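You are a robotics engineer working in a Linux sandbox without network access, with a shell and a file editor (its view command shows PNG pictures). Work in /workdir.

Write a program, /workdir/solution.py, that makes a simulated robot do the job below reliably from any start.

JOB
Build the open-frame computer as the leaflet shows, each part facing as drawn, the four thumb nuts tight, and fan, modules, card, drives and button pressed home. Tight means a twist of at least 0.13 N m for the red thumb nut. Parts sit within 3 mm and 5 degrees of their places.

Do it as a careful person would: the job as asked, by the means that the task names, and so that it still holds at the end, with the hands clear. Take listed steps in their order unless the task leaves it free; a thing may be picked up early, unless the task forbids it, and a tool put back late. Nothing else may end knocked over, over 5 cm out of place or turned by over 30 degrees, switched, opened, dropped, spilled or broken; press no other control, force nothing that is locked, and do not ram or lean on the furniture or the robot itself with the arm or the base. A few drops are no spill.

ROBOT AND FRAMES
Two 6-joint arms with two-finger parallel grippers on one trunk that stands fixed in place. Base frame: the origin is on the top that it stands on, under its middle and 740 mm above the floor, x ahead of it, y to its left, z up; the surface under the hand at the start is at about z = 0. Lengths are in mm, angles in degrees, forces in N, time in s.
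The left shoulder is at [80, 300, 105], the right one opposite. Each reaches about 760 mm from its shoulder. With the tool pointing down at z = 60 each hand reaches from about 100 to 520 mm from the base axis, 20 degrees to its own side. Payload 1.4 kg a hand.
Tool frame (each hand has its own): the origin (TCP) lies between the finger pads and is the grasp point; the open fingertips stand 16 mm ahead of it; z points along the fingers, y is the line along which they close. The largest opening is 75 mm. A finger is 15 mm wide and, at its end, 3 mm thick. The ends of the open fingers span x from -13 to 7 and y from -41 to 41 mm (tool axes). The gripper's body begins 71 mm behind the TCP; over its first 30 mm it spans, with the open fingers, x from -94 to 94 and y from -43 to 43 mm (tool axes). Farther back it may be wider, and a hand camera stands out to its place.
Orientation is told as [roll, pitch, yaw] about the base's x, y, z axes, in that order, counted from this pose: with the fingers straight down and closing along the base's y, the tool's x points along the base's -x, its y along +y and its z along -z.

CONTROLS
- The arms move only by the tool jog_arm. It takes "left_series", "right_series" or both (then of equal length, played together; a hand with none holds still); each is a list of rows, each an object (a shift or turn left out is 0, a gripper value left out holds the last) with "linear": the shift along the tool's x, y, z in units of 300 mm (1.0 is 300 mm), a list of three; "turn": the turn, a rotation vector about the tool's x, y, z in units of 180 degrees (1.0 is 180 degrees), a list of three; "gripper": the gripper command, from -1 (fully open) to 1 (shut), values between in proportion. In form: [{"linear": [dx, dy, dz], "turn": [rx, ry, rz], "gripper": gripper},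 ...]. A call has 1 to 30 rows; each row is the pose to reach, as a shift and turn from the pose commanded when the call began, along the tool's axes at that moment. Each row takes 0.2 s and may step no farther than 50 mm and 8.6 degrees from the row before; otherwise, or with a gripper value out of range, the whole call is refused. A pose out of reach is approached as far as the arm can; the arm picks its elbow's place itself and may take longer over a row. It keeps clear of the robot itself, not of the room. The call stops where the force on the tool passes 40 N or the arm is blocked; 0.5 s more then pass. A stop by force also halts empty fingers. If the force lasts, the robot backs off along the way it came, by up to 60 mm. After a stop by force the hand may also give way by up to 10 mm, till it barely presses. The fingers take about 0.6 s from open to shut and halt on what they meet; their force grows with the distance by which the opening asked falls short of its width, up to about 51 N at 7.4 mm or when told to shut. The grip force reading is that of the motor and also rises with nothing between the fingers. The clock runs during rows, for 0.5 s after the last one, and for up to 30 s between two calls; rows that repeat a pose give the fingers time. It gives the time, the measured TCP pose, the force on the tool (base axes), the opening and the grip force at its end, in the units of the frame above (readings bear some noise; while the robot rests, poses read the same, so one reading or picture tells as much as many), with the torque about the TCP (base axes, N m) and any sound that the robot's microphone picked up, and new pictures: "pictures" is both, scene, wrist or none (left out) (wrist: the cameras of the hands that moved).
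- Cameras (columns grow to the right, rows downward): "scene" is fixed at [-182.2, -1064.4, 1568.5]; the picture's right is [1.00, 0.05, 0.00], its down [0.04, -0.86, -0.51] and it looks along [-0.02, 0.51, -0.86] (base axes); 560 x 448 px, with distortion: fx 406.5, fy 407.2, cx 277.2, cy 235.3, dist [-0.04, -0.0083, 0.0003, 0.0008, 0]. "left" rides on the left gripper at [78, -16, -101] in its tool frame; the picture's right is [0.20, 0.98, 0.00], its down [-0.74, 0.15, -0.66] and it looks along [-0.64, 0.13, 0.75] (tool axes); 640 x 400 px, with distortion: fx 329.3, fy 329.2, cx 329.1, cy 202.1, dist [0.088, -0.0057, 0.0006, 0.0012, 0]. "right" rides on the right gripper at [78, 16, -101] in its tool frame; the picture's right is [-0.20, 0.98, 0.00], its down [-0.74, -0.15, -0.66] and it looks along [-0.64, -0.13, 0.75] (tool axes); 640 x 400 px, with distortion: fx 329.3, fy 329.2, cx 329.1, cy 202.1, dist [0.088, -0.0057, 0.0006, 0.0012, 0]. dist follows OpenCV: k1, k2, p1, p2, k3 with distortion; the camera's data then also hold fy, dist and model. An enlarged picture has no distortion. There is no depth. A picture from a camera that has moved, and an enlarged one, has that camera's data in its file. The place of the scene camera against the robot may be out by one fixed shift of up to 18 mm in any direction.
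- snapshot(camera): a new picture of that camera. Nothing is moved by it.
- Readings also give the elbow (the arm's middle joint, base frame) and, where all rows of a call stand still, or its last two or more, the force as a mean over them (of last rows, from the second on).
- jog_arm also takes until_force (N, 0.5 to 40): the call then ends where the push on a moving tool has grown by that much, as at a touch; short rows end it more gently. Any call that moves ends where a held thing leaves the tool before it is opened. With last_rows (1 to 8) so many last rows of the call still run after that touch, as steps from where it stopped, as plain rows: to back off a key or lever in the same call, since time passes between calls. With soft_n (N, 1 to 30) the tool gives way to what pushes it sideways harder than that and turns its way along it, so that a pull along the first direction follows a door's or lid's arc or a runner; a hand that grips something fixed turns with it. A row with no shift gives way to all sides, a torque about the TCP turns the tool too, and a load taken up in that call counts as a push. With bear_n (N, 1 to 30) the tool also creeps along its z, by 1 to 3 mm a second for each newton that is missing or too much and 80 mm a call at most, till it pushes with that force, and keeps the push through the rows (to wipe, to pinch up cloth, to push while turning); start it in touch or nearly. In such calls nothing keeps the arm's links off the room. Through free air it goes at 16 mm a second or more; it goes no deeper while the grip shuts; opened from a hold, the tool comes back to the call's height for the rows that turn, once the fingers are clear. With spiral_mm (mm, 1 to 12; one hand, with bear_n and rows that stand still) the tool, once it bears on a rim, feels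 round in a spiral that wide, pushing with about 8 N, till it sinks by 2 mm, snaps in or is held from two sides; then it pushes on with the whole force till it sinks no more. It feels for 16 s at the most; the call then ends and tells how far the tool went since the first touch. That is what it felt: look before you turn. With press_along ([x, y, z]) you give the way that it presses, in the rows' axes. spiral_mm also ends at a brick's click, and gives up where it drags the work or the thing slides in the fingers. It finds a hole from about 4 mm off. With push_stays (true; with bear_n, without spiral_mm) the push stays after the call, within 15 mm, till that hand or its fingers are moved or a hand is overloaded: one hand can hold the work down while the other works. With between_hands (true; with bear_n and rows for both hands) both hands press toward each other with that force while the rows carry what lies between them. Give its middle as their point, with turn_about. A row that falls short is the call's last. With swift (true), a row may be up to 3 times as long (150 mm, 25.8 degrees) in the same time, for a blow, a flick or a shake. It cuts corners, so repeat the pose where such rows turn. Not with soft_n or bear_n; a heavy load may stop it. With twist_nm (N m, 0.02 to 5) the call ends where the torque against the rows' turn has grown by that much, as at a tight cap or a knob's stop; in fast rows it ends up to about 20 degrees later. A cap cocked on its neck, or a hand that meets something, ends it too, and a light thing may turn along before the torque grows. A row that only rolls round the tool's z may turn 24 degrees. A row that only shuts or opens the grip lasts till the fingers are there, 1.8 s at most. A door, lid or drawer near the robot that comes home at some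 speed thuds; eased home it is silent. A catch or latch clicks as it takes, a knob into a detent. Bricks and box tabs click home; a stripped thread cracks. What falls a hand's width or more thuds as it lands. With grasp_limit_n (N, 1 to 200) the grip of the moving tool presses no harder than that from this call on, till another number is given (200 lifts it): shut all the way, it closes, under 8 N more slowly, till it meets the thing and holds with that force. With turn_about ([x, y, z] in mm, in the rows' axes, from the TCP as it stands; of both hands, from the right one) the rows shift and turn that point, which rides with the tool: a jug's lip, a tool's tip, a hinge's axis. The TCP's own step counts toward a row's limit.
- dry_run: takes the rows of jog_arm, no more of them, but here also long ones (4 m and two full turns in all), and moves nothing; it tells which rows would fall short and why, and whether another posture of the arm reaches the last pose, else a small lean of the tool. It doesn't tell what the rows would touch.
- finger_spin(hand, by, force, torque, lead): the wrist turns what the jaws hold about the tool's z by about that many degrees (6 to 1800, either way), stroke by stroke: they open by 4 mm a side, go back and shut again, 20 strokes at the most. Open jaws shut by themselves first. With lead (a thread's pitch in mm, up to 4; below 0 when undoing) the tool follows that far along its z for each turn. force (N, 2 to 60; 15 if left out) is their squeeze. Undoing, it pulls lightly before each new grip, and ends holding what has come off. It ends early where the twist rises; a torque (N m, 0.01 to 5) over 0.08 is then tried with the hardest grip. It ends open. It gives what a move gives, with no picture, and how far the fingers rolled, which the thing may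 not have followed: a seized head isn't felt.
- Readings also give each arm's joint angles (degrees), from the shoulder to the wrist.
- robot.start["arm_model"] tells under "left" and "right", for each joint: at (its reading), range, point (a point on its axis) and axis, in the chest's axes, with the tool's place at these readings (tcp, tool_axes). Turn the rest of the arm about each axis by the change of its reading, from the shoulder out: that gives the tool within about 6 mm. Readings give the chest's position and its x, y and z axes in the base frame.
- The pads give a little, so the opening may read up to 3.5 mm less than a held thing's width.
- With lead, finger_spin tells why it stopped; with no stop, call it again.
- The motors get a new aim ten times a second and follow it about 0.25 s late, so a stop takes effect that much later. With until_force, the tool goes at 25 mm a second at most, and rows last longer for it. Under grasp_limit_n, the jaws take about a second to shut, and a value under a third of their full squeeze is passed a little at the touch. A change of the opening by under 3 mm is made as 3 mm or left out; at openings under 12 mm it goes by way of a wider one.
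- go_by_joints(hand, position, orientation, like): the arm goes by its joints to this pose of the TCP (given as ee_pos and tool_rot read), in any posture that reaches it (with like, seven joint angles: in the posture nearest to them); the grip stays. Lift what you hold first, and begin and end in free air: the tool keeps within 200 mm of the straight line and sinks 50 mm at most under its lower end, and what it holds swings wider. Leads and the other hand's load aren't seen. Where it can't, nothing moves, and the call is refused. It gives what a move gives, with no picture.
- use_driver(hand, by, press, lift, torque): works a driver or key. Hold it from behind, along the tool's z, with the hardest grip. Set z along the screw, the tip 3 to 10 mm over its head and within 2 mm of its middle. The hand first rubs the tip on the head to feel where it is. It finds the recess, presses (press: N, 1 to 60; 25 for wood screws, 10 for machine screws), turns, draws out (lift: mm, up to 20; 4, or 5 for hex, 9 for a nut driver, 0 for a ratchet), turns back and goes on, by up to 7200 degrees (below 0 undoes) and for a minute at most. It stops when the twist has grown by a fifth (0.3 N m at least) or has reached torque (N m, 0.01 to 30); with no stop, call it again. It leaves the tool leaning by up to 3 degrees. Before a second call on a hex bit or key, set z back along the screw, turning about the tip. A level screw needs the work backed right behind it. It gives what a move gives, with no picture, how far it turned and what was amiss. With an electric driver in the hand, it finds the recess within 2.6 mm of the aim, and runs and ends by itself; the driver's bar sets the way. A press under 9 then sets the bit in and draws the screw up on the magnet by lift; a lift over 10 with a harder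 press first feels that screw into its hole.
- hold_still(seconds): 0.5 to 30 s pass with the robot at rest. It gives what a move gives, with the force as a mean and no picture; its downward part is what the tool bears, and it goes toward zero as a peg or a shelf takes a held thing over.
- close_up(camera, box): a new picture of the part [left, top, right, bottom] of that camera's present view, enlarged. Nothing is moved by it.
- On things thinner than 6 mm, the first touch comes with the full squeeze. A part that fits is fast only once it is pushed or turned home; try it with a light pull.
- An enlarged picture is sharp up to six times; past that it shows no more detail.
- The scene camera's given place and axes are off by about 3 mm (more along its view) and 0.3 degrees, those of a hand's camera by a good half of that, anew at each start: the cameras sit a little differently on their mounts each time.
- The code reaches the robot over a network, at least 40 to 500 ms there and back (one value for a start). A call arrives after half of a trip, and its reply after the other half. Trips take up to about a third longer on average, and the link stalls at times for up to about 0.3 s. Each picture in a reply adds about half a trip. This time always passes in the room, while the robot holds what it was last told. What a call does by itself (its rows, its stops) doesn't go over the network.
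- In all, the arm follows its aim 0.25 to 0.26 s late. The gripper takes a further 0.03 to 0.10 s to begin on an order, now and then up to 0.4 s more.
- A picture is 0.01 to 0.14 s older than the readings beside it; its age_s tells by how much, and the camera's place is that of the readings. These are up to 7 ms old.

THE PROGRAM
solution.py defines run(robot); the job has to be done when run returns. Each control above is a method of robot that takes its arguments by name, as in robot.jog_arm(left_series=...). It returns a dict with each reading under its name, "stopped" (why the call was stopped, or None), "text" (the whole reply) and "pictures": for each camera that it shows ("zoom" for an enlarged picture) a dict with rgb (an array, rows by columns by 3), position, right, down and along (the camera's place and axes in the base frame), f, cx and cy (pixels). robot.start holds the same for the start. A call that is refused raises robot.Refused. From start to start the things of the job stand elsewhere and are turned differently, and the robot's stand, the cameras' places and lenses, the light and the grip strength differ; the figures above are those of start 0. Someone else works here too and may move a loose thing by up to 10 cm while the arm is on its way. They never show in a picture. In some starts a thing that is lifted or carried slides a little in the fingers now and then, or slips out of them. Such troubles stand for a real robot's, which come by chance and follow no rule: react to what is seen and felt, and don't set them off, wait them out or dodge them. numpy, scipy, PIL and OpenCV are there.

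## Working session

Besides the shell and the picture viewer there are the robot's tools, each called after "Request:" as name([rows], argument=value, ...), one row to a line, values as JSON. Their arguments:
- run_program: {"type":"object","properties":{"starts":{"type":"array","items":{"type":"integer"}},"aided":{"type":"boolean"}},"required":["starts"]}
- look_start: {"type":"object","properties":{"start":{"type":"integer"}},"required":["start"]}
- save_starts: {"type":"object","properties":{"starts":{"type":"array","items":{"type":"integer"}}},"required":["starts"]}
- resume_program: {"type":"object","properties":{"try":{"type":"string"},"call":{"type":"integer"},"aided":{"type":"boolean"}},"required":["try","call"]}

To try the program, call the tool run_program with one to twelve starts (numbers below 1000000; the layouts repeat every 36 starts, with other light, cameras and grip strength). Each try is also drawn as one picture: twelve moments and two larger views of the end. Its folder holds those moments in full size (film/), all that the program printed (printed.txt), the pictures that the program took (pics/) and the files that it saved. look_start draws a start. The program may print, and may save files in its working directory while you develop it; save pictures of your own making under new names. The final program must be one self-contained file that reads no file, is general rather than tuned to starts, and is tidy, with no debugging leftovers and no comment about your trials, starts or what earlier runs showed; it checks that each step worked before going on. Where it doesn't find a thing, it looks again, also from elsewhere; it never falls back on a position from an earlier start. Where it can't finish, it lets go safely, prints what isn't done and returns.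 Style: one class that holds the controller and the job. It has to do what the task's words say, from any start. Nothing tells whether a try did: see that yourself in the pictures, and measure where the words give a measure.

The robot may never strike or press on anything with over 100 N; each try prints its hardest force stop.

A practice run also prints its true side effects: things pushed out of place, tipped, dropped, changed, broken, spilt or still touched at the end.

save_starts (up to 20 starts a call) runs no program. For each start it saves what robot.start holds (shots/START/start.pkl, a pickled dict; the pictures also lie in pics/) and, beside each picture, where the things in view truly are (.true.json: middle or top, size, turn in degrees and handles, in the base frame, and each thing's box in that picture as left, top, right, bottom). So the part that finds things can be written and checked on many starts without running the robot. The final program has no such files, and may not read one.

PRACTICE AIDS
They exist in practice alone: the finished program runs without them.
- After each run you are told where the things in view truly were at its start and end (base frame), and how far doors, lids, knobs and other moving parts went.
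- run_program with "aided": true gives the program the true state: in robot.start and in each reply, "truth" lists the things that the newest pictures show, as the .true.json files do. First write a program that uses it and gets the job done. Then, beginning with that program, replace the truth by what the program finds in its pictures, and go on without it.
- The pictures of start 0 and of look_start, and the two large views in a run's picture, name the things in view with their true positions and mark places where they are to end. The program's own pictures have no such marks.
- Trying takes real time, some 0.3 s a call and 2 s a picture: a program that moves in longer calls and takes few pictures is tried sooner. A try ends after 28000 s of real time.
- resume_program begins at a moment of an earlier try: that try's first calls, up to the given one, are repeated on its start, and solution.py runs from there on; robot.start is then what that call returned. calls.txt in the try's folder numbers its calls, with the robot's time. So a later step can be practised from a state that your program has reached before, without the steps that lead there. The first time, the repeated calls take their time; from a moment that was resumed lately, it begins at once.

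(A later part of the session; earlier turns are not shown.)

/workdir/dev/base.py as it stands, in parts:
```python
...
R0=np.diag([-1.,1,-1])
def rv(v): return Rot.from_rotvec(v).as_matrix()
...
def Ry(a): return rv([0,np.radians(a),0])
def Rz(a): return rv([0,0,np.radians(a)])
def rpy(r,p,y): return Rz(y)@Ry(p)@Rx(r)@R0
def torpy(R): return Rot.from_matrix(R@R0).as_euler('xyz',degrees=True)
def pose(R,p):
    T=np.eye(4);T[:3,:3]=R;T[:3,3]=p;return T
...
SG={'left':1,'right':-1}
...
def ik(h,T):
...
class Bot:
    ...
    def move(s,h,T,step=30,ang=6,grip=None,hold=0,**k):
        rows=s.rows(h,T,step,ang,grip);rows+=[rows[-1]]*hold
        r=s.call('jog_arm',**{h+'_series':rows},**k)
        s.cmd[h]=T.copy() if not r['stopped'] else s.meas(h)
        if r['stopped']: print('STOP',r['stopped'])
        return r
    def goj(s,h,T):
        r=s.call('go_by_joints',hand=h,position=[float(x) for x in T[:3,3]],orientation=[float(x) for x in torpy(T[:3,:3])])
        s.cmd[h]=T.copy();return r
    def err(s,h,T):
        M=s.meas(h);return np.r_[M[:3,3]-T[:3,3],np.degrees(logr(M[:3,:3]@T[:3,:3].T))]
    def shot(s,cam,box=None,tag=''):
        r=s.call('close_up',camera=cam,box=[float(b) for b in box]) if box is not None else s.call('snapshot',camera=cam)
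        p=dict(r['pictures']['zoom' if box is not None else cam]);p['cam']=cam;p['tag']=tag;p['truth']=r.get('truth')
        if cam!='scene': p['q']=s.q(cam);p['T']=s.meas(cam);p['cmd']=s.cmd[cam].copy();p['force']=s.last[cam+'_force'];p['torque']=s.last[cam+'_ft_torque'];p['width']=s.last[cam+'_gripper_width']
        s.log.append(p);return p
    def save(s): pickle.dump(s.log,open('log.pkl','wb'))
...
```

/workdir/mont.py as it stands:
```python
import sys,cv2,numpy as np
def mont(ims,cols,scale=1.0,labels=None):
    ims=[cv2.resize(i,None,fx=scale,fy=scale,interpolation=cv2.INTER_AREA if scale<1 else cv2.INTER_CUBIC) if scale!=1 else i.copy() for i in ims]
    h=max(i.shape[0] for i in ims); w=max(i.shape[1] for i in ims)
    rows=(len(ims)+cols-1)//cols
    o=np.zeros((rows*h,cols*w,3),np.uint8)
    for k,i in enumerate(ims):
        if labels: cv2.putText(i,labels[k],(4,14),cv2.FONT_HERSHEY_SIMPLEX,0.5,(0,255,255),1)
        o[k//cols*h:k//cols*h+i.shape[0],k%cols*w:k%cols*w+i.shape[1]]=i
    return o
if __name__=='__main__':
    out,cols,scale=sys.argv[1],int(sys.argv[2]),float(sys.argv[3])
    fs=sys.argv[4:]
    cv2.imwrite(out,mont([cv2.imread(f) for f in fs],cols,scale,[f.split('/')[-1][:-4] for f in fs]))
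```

View /tmp/m.png

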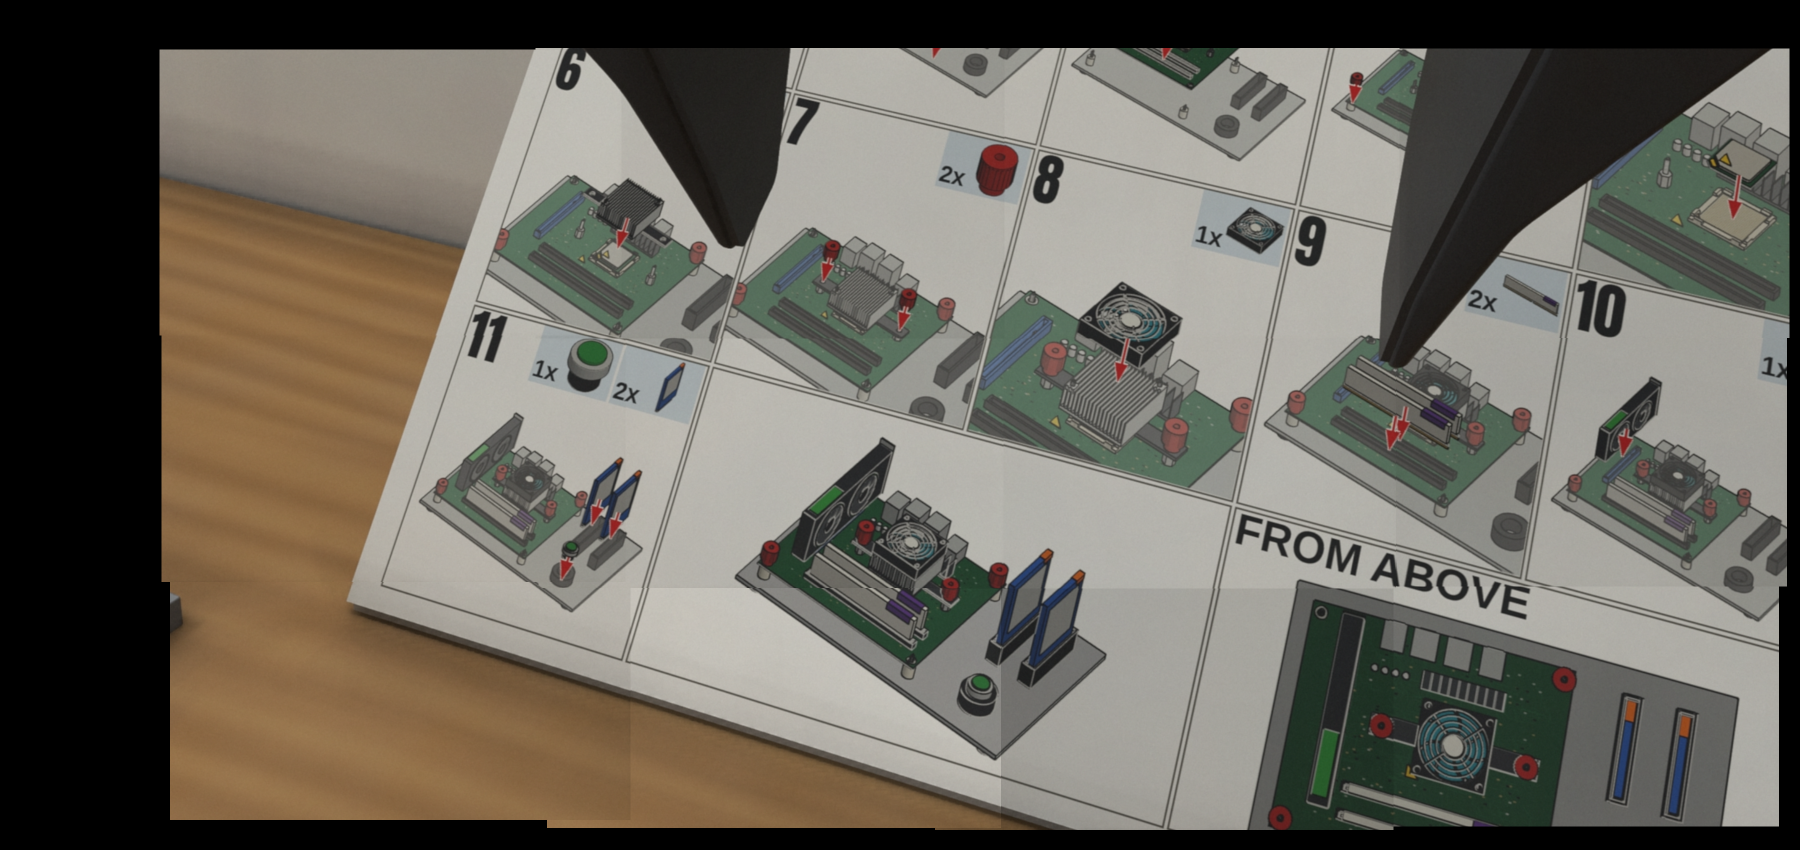

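View /tmp/m2.png

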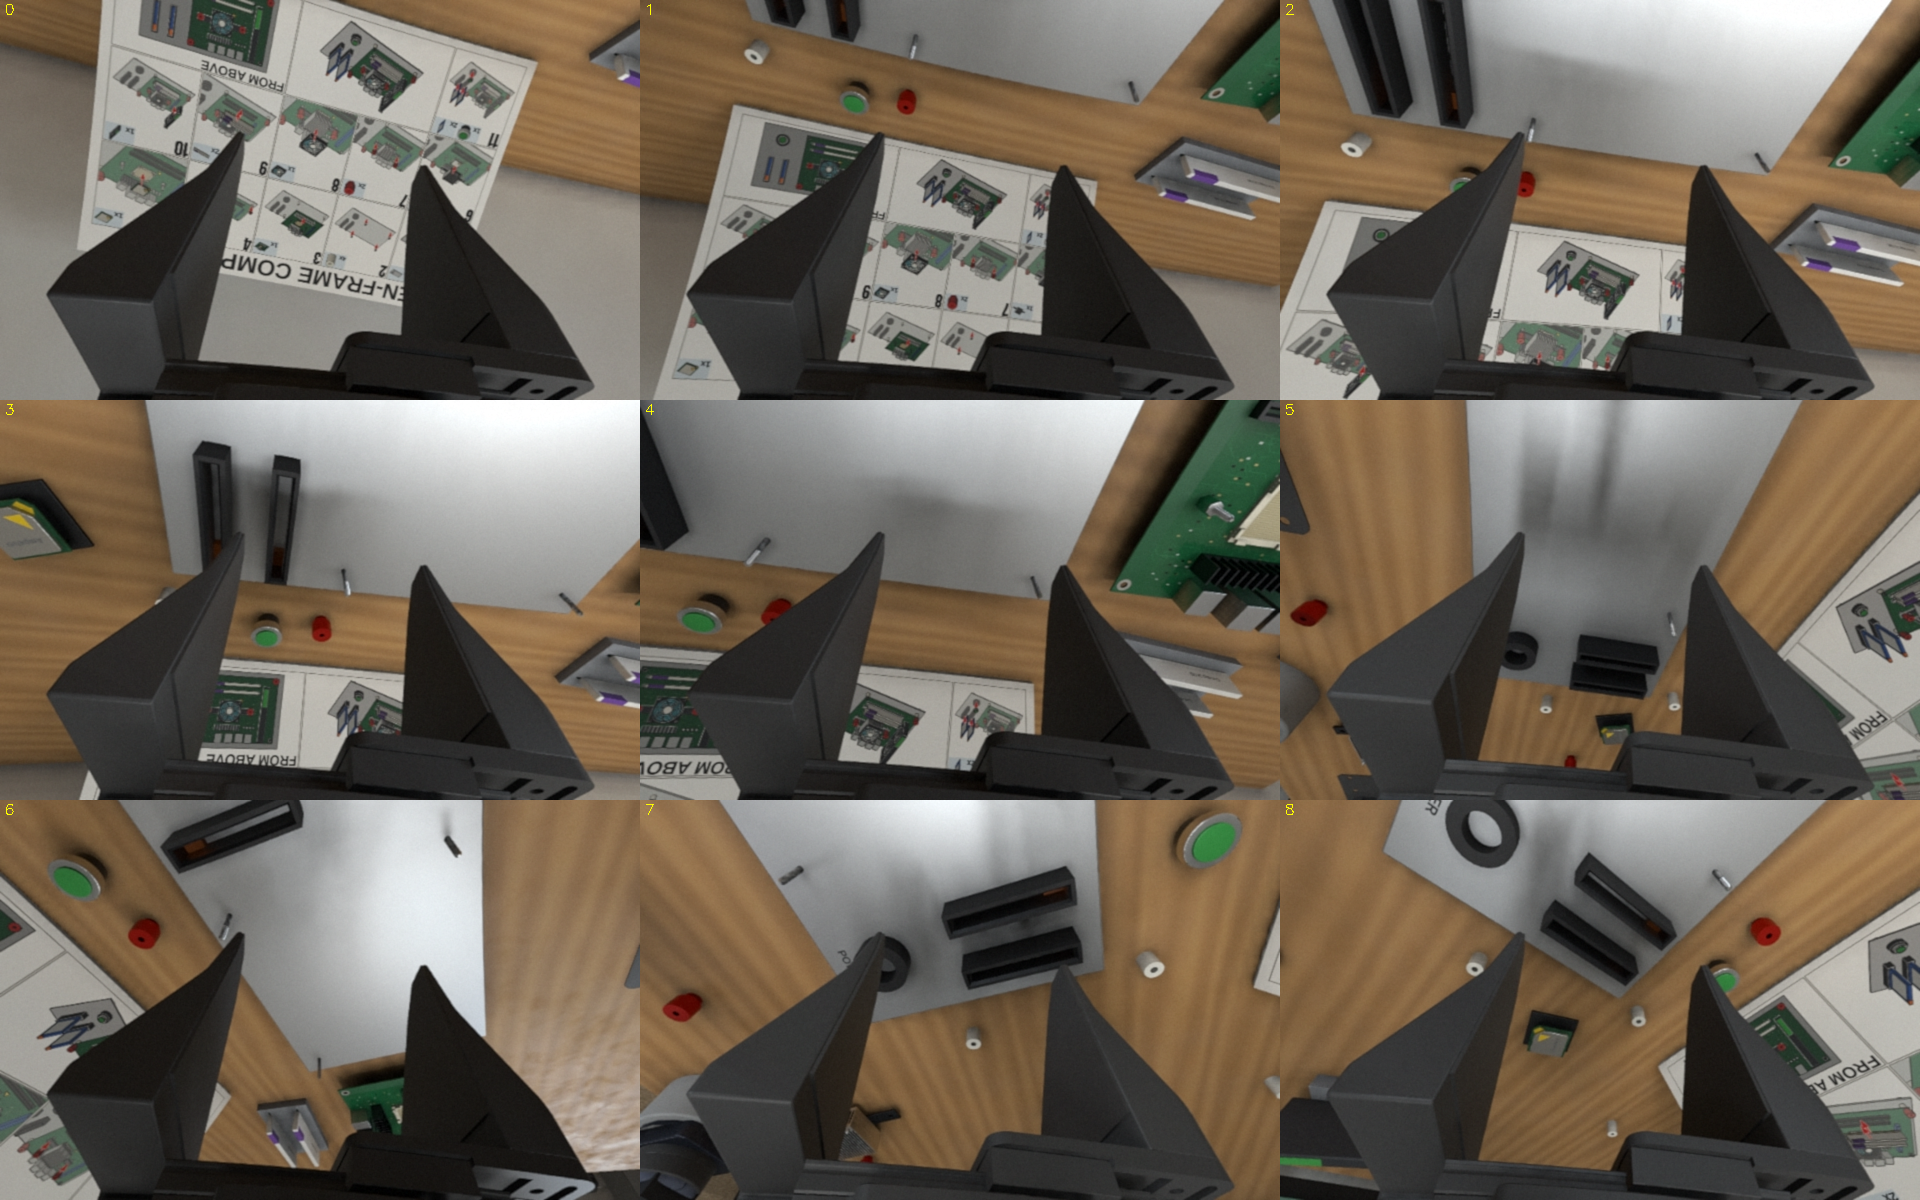

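View /tmp/m3.png

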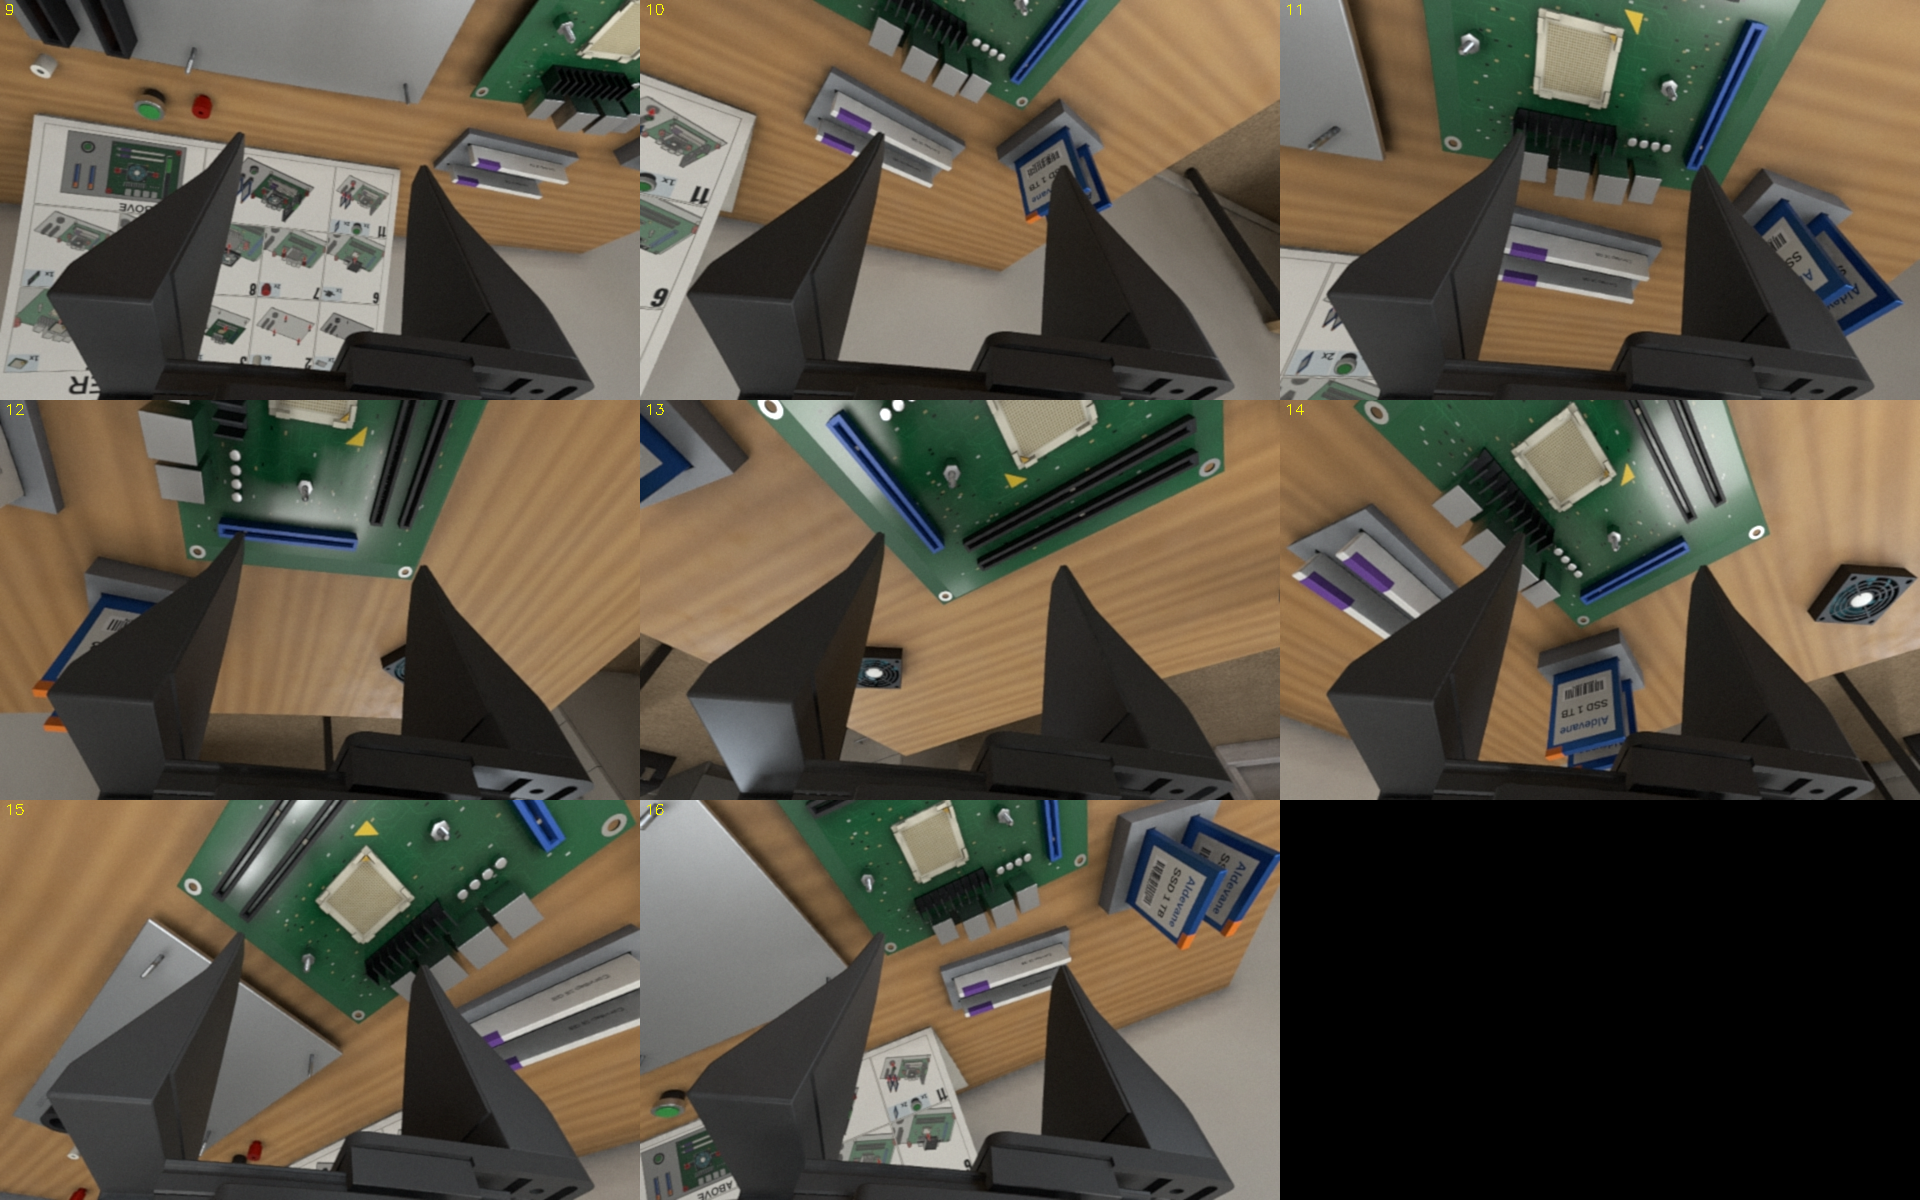

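```bash
cd /workdir; python3 - <<'E'
import pickle,cv2,numpy as np
from mont import mont
a=[];b=[]
for s in range(36):
    d=pickle.load(open(f'shots/{s}/start.pkl','rb'))
    a.append(d['pictures']['scene']['rgb'][...,::-1]);b.append(d['pictures']['right']['rgb'][...,::-1])
cv2.imwrite('/tmp/m.png',mont(a,6,.5,[str(i) for i in range(36)]))
cv2.imwrite('/tmp/m2.png',mont(b,6,.45,[str(i) for i in range(36)]))
E
```

```text
(no output)
```

View /tmp/m.png

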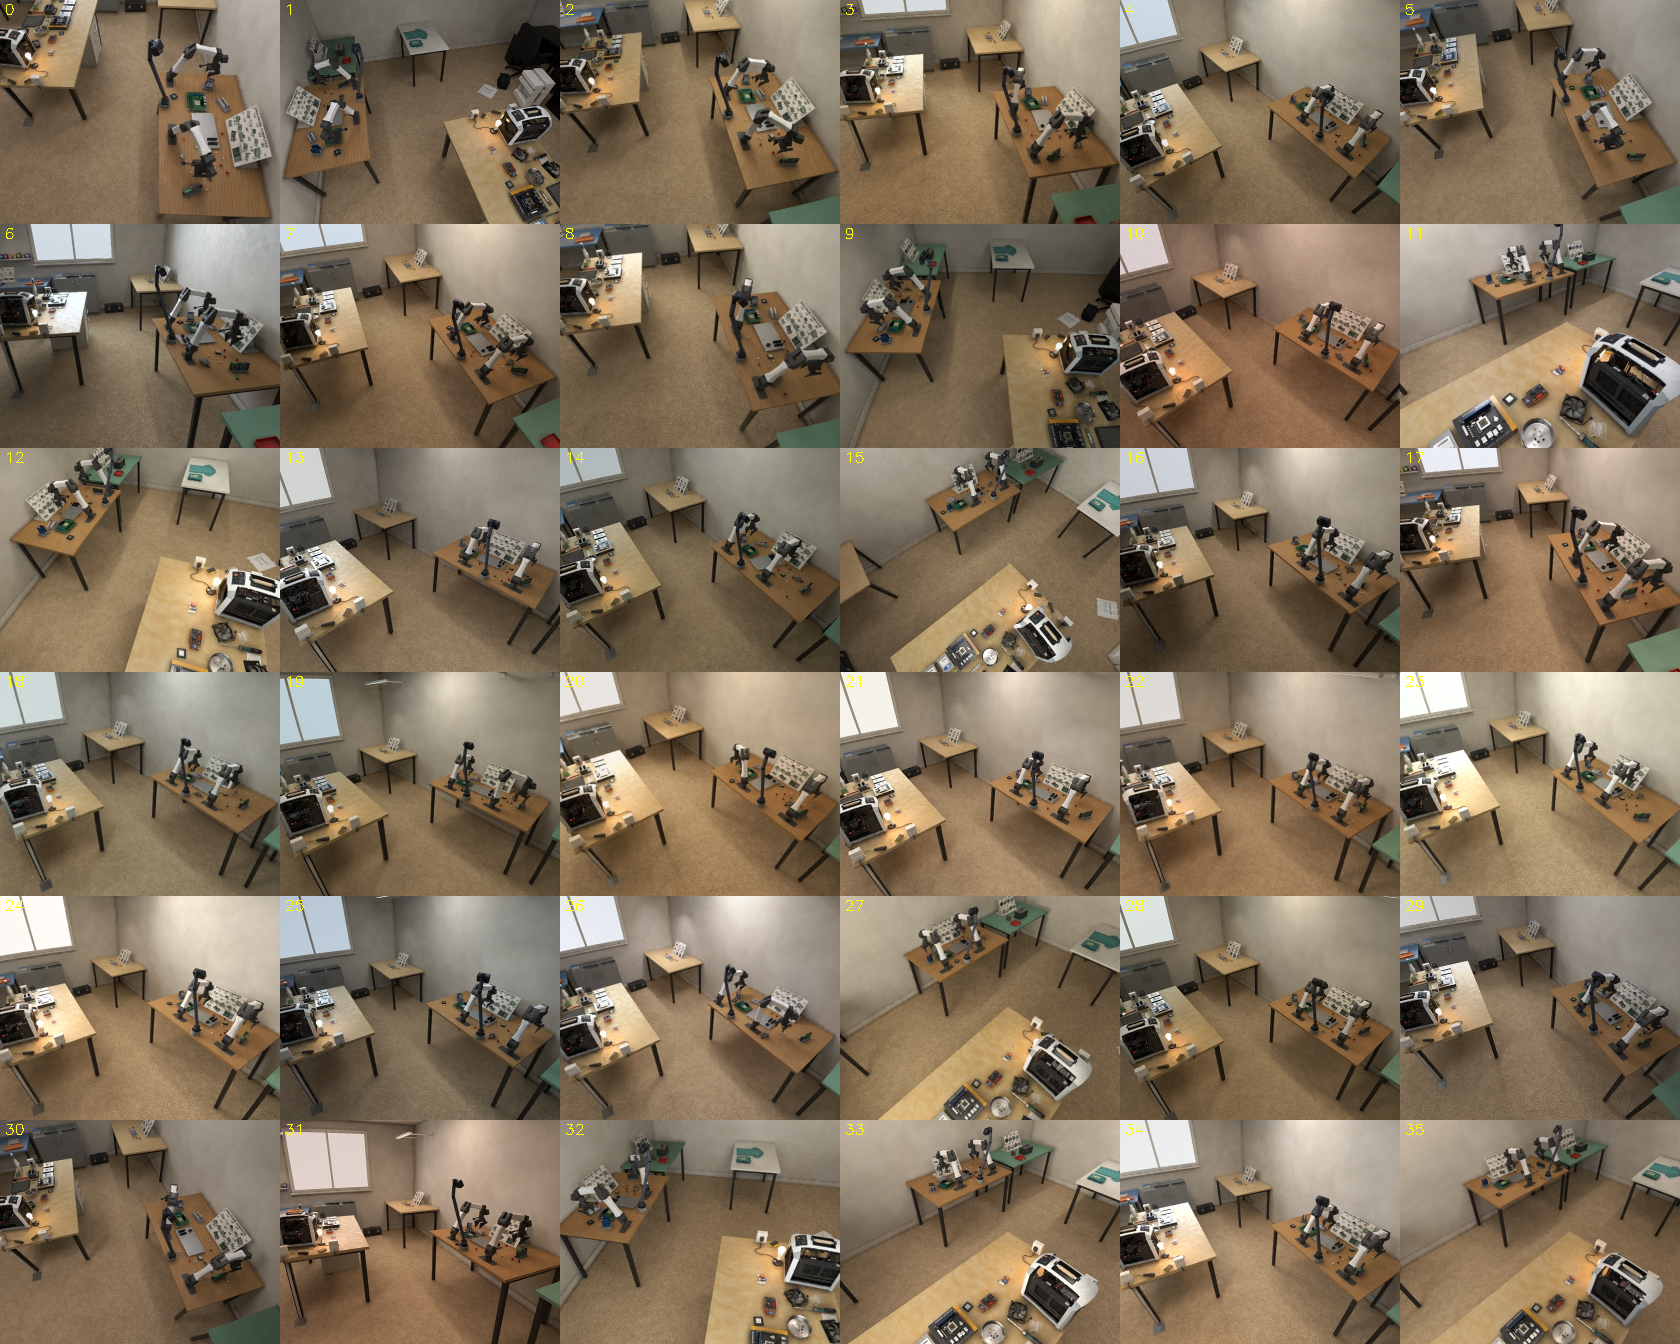

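View /tmp/m2.png

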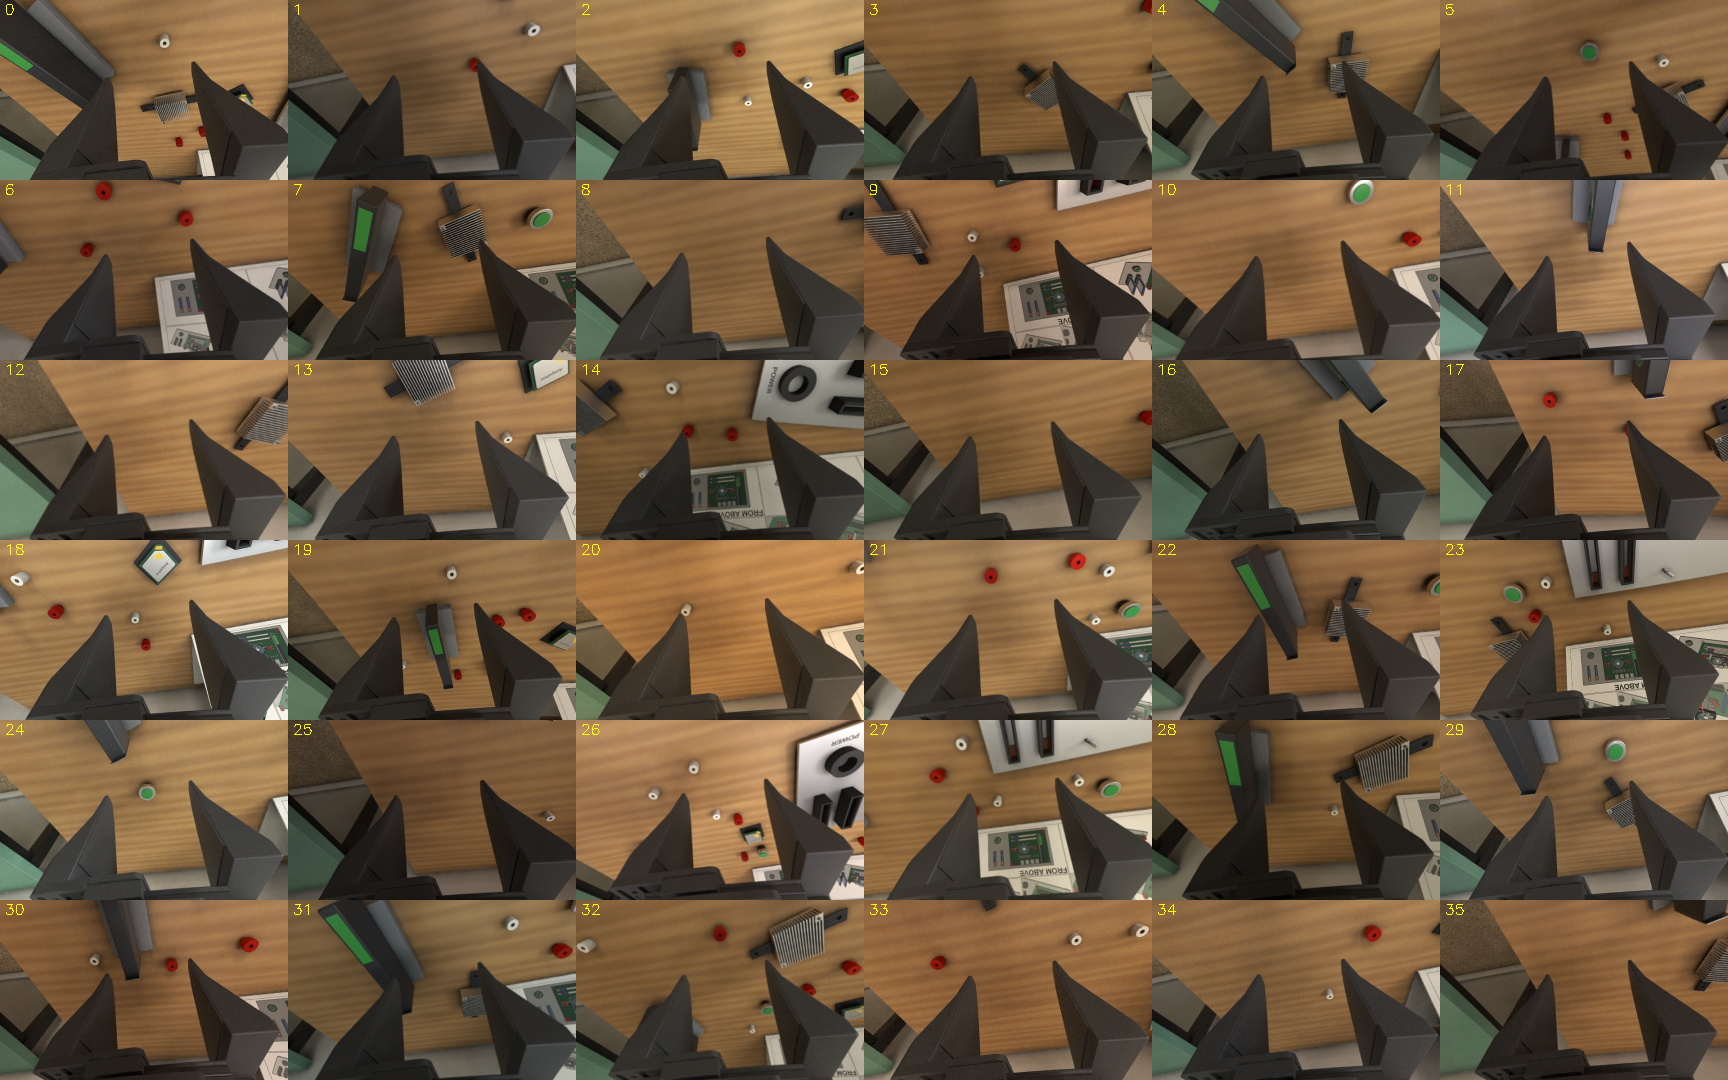

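```bash
cd /workdir; cat >> dev/base.py <<'E'
def project(p,X):
    C=np.array([p['right'],p['down'],p['along']])@(np.asarray(X,float)-p['position']).T
    x,y=C[0]/C[2],C[1]/C[2]
    if 'dist' in p:
        k=p['dist'];r=x*x+y*y;g=1+k[0]*r+k[1]*r*r
        x,y=x*g+2*k[2]*x*y+k[3]*(r+2*x*x),y*g+k[2]*(r+2*y*y)+2*k[3]*x*y
    return np.stack([p['f']*x+p['cx'],p.get('fy',p['f'])*y+p['cy']],-1)
def find_view(b,h,X,az,el,dist,zmin=125,pix=(330,90)):
    rng=np.random.default_rng(0);best=None
    want=np.array([np.cos(np.radians(el))*np.cos(np.radians(az)),np.cos(np.radians(el))*np.sin(np.radians(az)),-np.sin(np.radians(el))])
    ray=np.array([(pix[0]-329)/329,(pix[1]-202)/329,1]);ray/=np.linalg.norm(ray);ray=b.camT[h][:3,:3]@ray
    for i in range(4000):
        R=rv(np.r_[rng.uniform(-.8,.8,2),0]*rng.uniform(0,1))@rpy(0,0,rng.uniform(-180,180))
        d=R@ray;dd=dist*rng.uniform(1,1.6)
        c=np.linalg.norm(d-want)+0.3*(dd/dist-1)
        if best and c>best[0]: continue
        p=np.array(X)-d*dd-R@b.camT[h][:3,3]
        if p[2]<zmin or (p+R@b.camT[h][:3,3])[2]<150 or p[0]>470 or np.hypot(p[0],p[1])<220 or np.hypot(p[0]-60,p[1]-300*SG[h])<170: continue
        T=pose(R,p)
        if ik(h,T)[1]>4: best=(c,T)
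    return best
E
cat > solution.py <<'E'
import sys; sys.path.insert(0,'/workdir/dev')
from base import *
def run(robot):
    b=Bot(robot)
    for h in SG: b.move(h,pose(Rz(SG[h]*20)@Ry(-25)@R0,[330,400*SG[h],220]))
    def look(h,name,X,size,views,dist=190):
        for az,el in views:
            v=find_view(b,h,X,az,el,dist)
            if v is None: print('none',name,az,el);continue
            T=v[1];up=T.copy();up[2,3]+=0
            try: b.goj(h,T)
            except robot.Refused as e: print(e);continue
            p=b.shot(h,tag=name);u=project(p,X);d=np.linalg.norm(p['position']-np.array(X));w=max(size/d*329*.65,53)
            x0=np.clip(u[0]-w,0,640-2*w);y0=np.clip(u[1]-w*.625,0,400-1.25*w)
            b.shot(h,[x0,y0,x0+2*w,y0+1.25*w],tag=name+'z')
            print(name,az,el,round(v[0],2),T[:3,3],torpy(T[:3,:3]),b.err(h,T))
    V=[(0,80),(0,40),(60,45),(-60,45),(120,50),(-120,50)]
    look('right','card',[349,-347,45],170,[(0,80),(0,35),(60,35),(-60,35),(120,45),(-100,45),(90,70)],220)
    look('right','sink',[470,-229,18],140,V[:4])
    look('right','chip',[223,-102,15],70,V)
    b.goj('right',pose(Rz(-20)@Ry(-25)@R0,[330,-400,220]))
    look('left','board',[265,454,25],230,V+[(90,80),(-90,80),(-150,70)],260)
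    look('left','frame',[260,148,10],300,V+[(-90,80),(-90,50)],300)
    look('left','bays',[260,30,10],180,[(-90,80),(-90,50),(0,70),(-140,60)],200)
    look('left','nut',[426,159,10],40,V[:2])
    look('left','ram',[423,441,20],170,V[:5])
    look('left','drive',[233,645,50],150,[(90,80),(90,35),(30,40),(150,45),(0,60)],220)
    look('left','fan',[519,620,8],80,V[:3])
    b.save()
E
```

```text
(no output)
```

Request:
run_program(starts=[4], aided=true)

```text
start 4: the program ran to its end; ended at 118 s after 162 calls; force stops 0; side effects: none; picture: runs/006_start4/film.png
truly, at the start (base frame, mm): open frame middle [260.0, 148.0, 23.0], turned -94.0 degrees; green motherboard middle [265.0, 454.0, 36.0], turned -92.0 degrees; cpu chip middle [223.0, -102.0, 16.0], turned -92.0 degrees; heat sink middle [470.0, -229.0, 18.0], turned -6.0 degrees; red thumb nut middle [426.0, 159.0, 10.0], turned 64.0 degrees; heat sink fan middle [519.0, 620.0, 8.0], turned -13.0 degrees; ram module middle [404.0, 440.0, 21.0], turned -87.0 degrees; ram module middle [441.0, 442.0, 21.0], turned -87.0 degrees; graphics card middle [349.0, -347.0, 42.0], turned -57.0 degrees; solid-state drive middle [238.0, 626.0, 54.0], turned -76.0 degrees; solid-state drive middle [228.0, 664.0, 54.0], turned -76.0 degrees; card stand middle [352.0, -346.0, 8.0], turned -57.0 degrees; module stand middle [423.0, 441.0, 5.0], turned -87.0 degrees; computer leaflet middle [569.0, 122.0, 133.0], turned -92.0 degrees; chip stand middle [223.0, -102.0, 7.0], turned -92.0 degrees; drive stand middle [233.0, 645.0, 11.0], turned -76.0 degrees
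truly, at the end (base frame, mm): open frame middle [260.0, 148.0, 23.0], turned -94.0 degrees; green motherboard middle [265.0, 454.0, 36.0], turned -92.0 degrees; cpu chip middle [223.0, -102.0, 16.0], turned -92.0 degrees; heat sink middle [470.0, -229.0, 18.0], turned -6.0 degrees; heat sink fan middle [519.0, 620.0, 8.0], turned -13.0 degrees; ram module middle [404.0, 440.0, 21.0], turned -87.0 degrees; ram module middle [441.0, 442.0, 21.0], turned -87.0 degrees; graphics card middle [349.0, -347.0, 42.0], turned -57.0 degrees; solid-state drive middle [238.0, 626.0, 54.0], turned -76.0 degrees; solid-state drive middle [228.0, 664.0, 54.0], turned -76.0 degrees; module stand middle [423.0, 441.0, 5.0], turned -87.0 degrees; card stand middle [352.0, -346.0, 8.0], turned -57.0 degrees; drive stand middle [233.0, 645.0, 11.0], turned -76.0 degrees; chip stand middle [223.0, -102.0, 7.0], turned -92.0 degrees; computer leaflet middle [569.0, 122.0, 133.0], turned -92.0 degrees
83.62] [-8.24 -5.42 37.77] [ 5.12  2.33 -4.52  1.05 -2.19 -2.42]
frame -60 45 0.11 [224.6  241.09 167.36] [  1.96 -20.81 -77.53] [-3.9   2.21  1.44  0.82  1.63  3.93]
frame 120 50 0.62 [226.48 125.49 195.33] [-9.43  1.13 66.92] [-3.88  0.01 -2.73 -0.23 -0.09 -3.81]
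frame -120 50 0.37 [250.46 194.52 185.77] [   7.34   -0.54 -118.6 ] [ 0.04 -0.32  2.93 -1.65 -0.7   4.13]
frame -90 80 0.16 [203.34 185.95 187.24] [  12.52   26.91 -168.3 ] [-6.34  4.25 -2.34 -0.75  3.02  1.87]
frame -90 50 0.15 [234.39 236.13 198.72] [  17.36   -4.01 -124.25] [ 5.01  3.27 -1.52  1.77 -1.51 -0.74]
bays -90 80 0.07 [235.47  23.02 125.6 ] [   3.11   16.67 -143.12] [-7.27  2.88 -6.2   0.89  2.57 -1.65]
bays -90 50 0.09 [255.97  82.61 125.44] [   6.11  -17.19 -104.25] [ 4.93  9.39  3.96  3.09 -1.93 -1.56]
bays 0 70 0.11 [250.78  31.63 128.43] [ -0.74   0.6  -17.66] [ 2.52 -0.03 -0.13 -2.12 -0.4  -4.54]
bays -140 60 0.16 [308.53 101.   127.  ] [ 26.7   33.02 108.95] [-4.53  5.4  -7.8   2.42 -1.86 -4.41]
nut 0 80 0.13 [388.01 189.61 148.48] [-15.93  22.38  95.35] [-5.81 -7.81  8.52 -3.06  2.19  0.05]
nut 0 40 0.19 [322.62 173.25 126.49] [-22.02 -28.03  22.31] [-4.32 -5.85  1.91 -3.45  2.86  3.13]
ram 0 80 0.13 [385.01 471.61 158.48] [-15.93  22.38  95.35] [-3.21  8.89 -4.58  3.53 -0.43 -0.78]
ram 0 40 0.19 [319.62 455.25 136.49] [-22.02 -28.03  22.31] [-6.02 -3.75  1.61 -3.21  3.06  4.81]
ram 60 45 0.18 [378.22 377.82 133.91] [-13.   -25.    74.68] [-2.12 -6.92 -3.21 -1.66  2.29 -5.45]
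ram -60 45 0.2 [393.42 476.81 129.3 ] [  5.   -17.08 -66.79] [-3.22  1.19  0.3   1.29  0.5   4.01]
ram 120 50 0.21 [433.94 397.84 143.71] [ -9.14 -11.62 126.61] [-2.34 -2.64 -5.01 -1.04  0.76 -3.46]
drive 90 80 0.04 [201.98 613.72 160.97] [ -14.92   22.4  -174.02] [-4.68 -0.72 -5.37 -1.5   2.45 -0.06]
drive 90 35 0.09 [226.39 582.42 142.56] [  2.62 -30.    77.31] [  2.71 -10.62  -3.86  -2.58  -3.11   3.34]
drive 30 40 0.04 [180.64 598.27 150.76] [ 22.7  -19.87  -3.7 ] [-2.84 -2.37 -1.36 -1.7   0.1   4.79]
drive 150 45 0.1 [264.43 619.01 150.78] [ -4.52 -18.28 149.76] [ 1.27 -1.71  1.22 -0.38 -0.92 -3.71]
drive 0 60 0.08 [206.56 640.36 169.57] [  5.95  -4.67 -25.87] [ 0.14 -0.26 -4.87 -0.73  0.94  3.69]
fan 0 80 0.31 [463.36 610.71 178.06] [-16.66  23.21 139.73] [-9.26 -2.81  0.54  2.06  1.13 -2.81]
fan 0 40 0.3 [429.54 592.07 142.51] [ 31.59   0.81 -56.63] [ -2.84  -2.47 -12.41  -3.81   0.38   3.2 ]
fan 60 45 0.24 [439.04 546.18 125.2 ] [-34.22 -19.63  92.89] [ -3.14   0.32 -11.4    1.63   3.6   -3.25]
```

```bash
cd /workdir; cat > show.py <<'E'
import pickle,cv2,numpy as np,sys
from mont import mont
L=pickle.load(open(sys.argv[1]+'/log.pkl','rb'))
sel=[(i,p) for i,p in enumerate(L) if p['tag'] in sys.argv[4:] or str(i) in sys.argv[4:]]
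g=lambda im:(255*(im/255.)**0.7).astype(np.uint8)
cv2.imwrite('/tmp/m.png',mont([g(p['rgb'][::-1,::-1,::-1]) for i,p in sel],int(sys.argv[2]),float(sys.argv[3]),[f"{i} {p['tag']}" for i,p in sel]))
E
python3 show.py runs/006_start4 4 0.75 cardz sinkz; cp /tmp/m.png /tmp/m1.png;python3 show.py runs/006_start4 4 0.75 chipz ramz nutz fanz;  cp /tmp/m.png /tmp/m2.png
```

```text
(no output)
```

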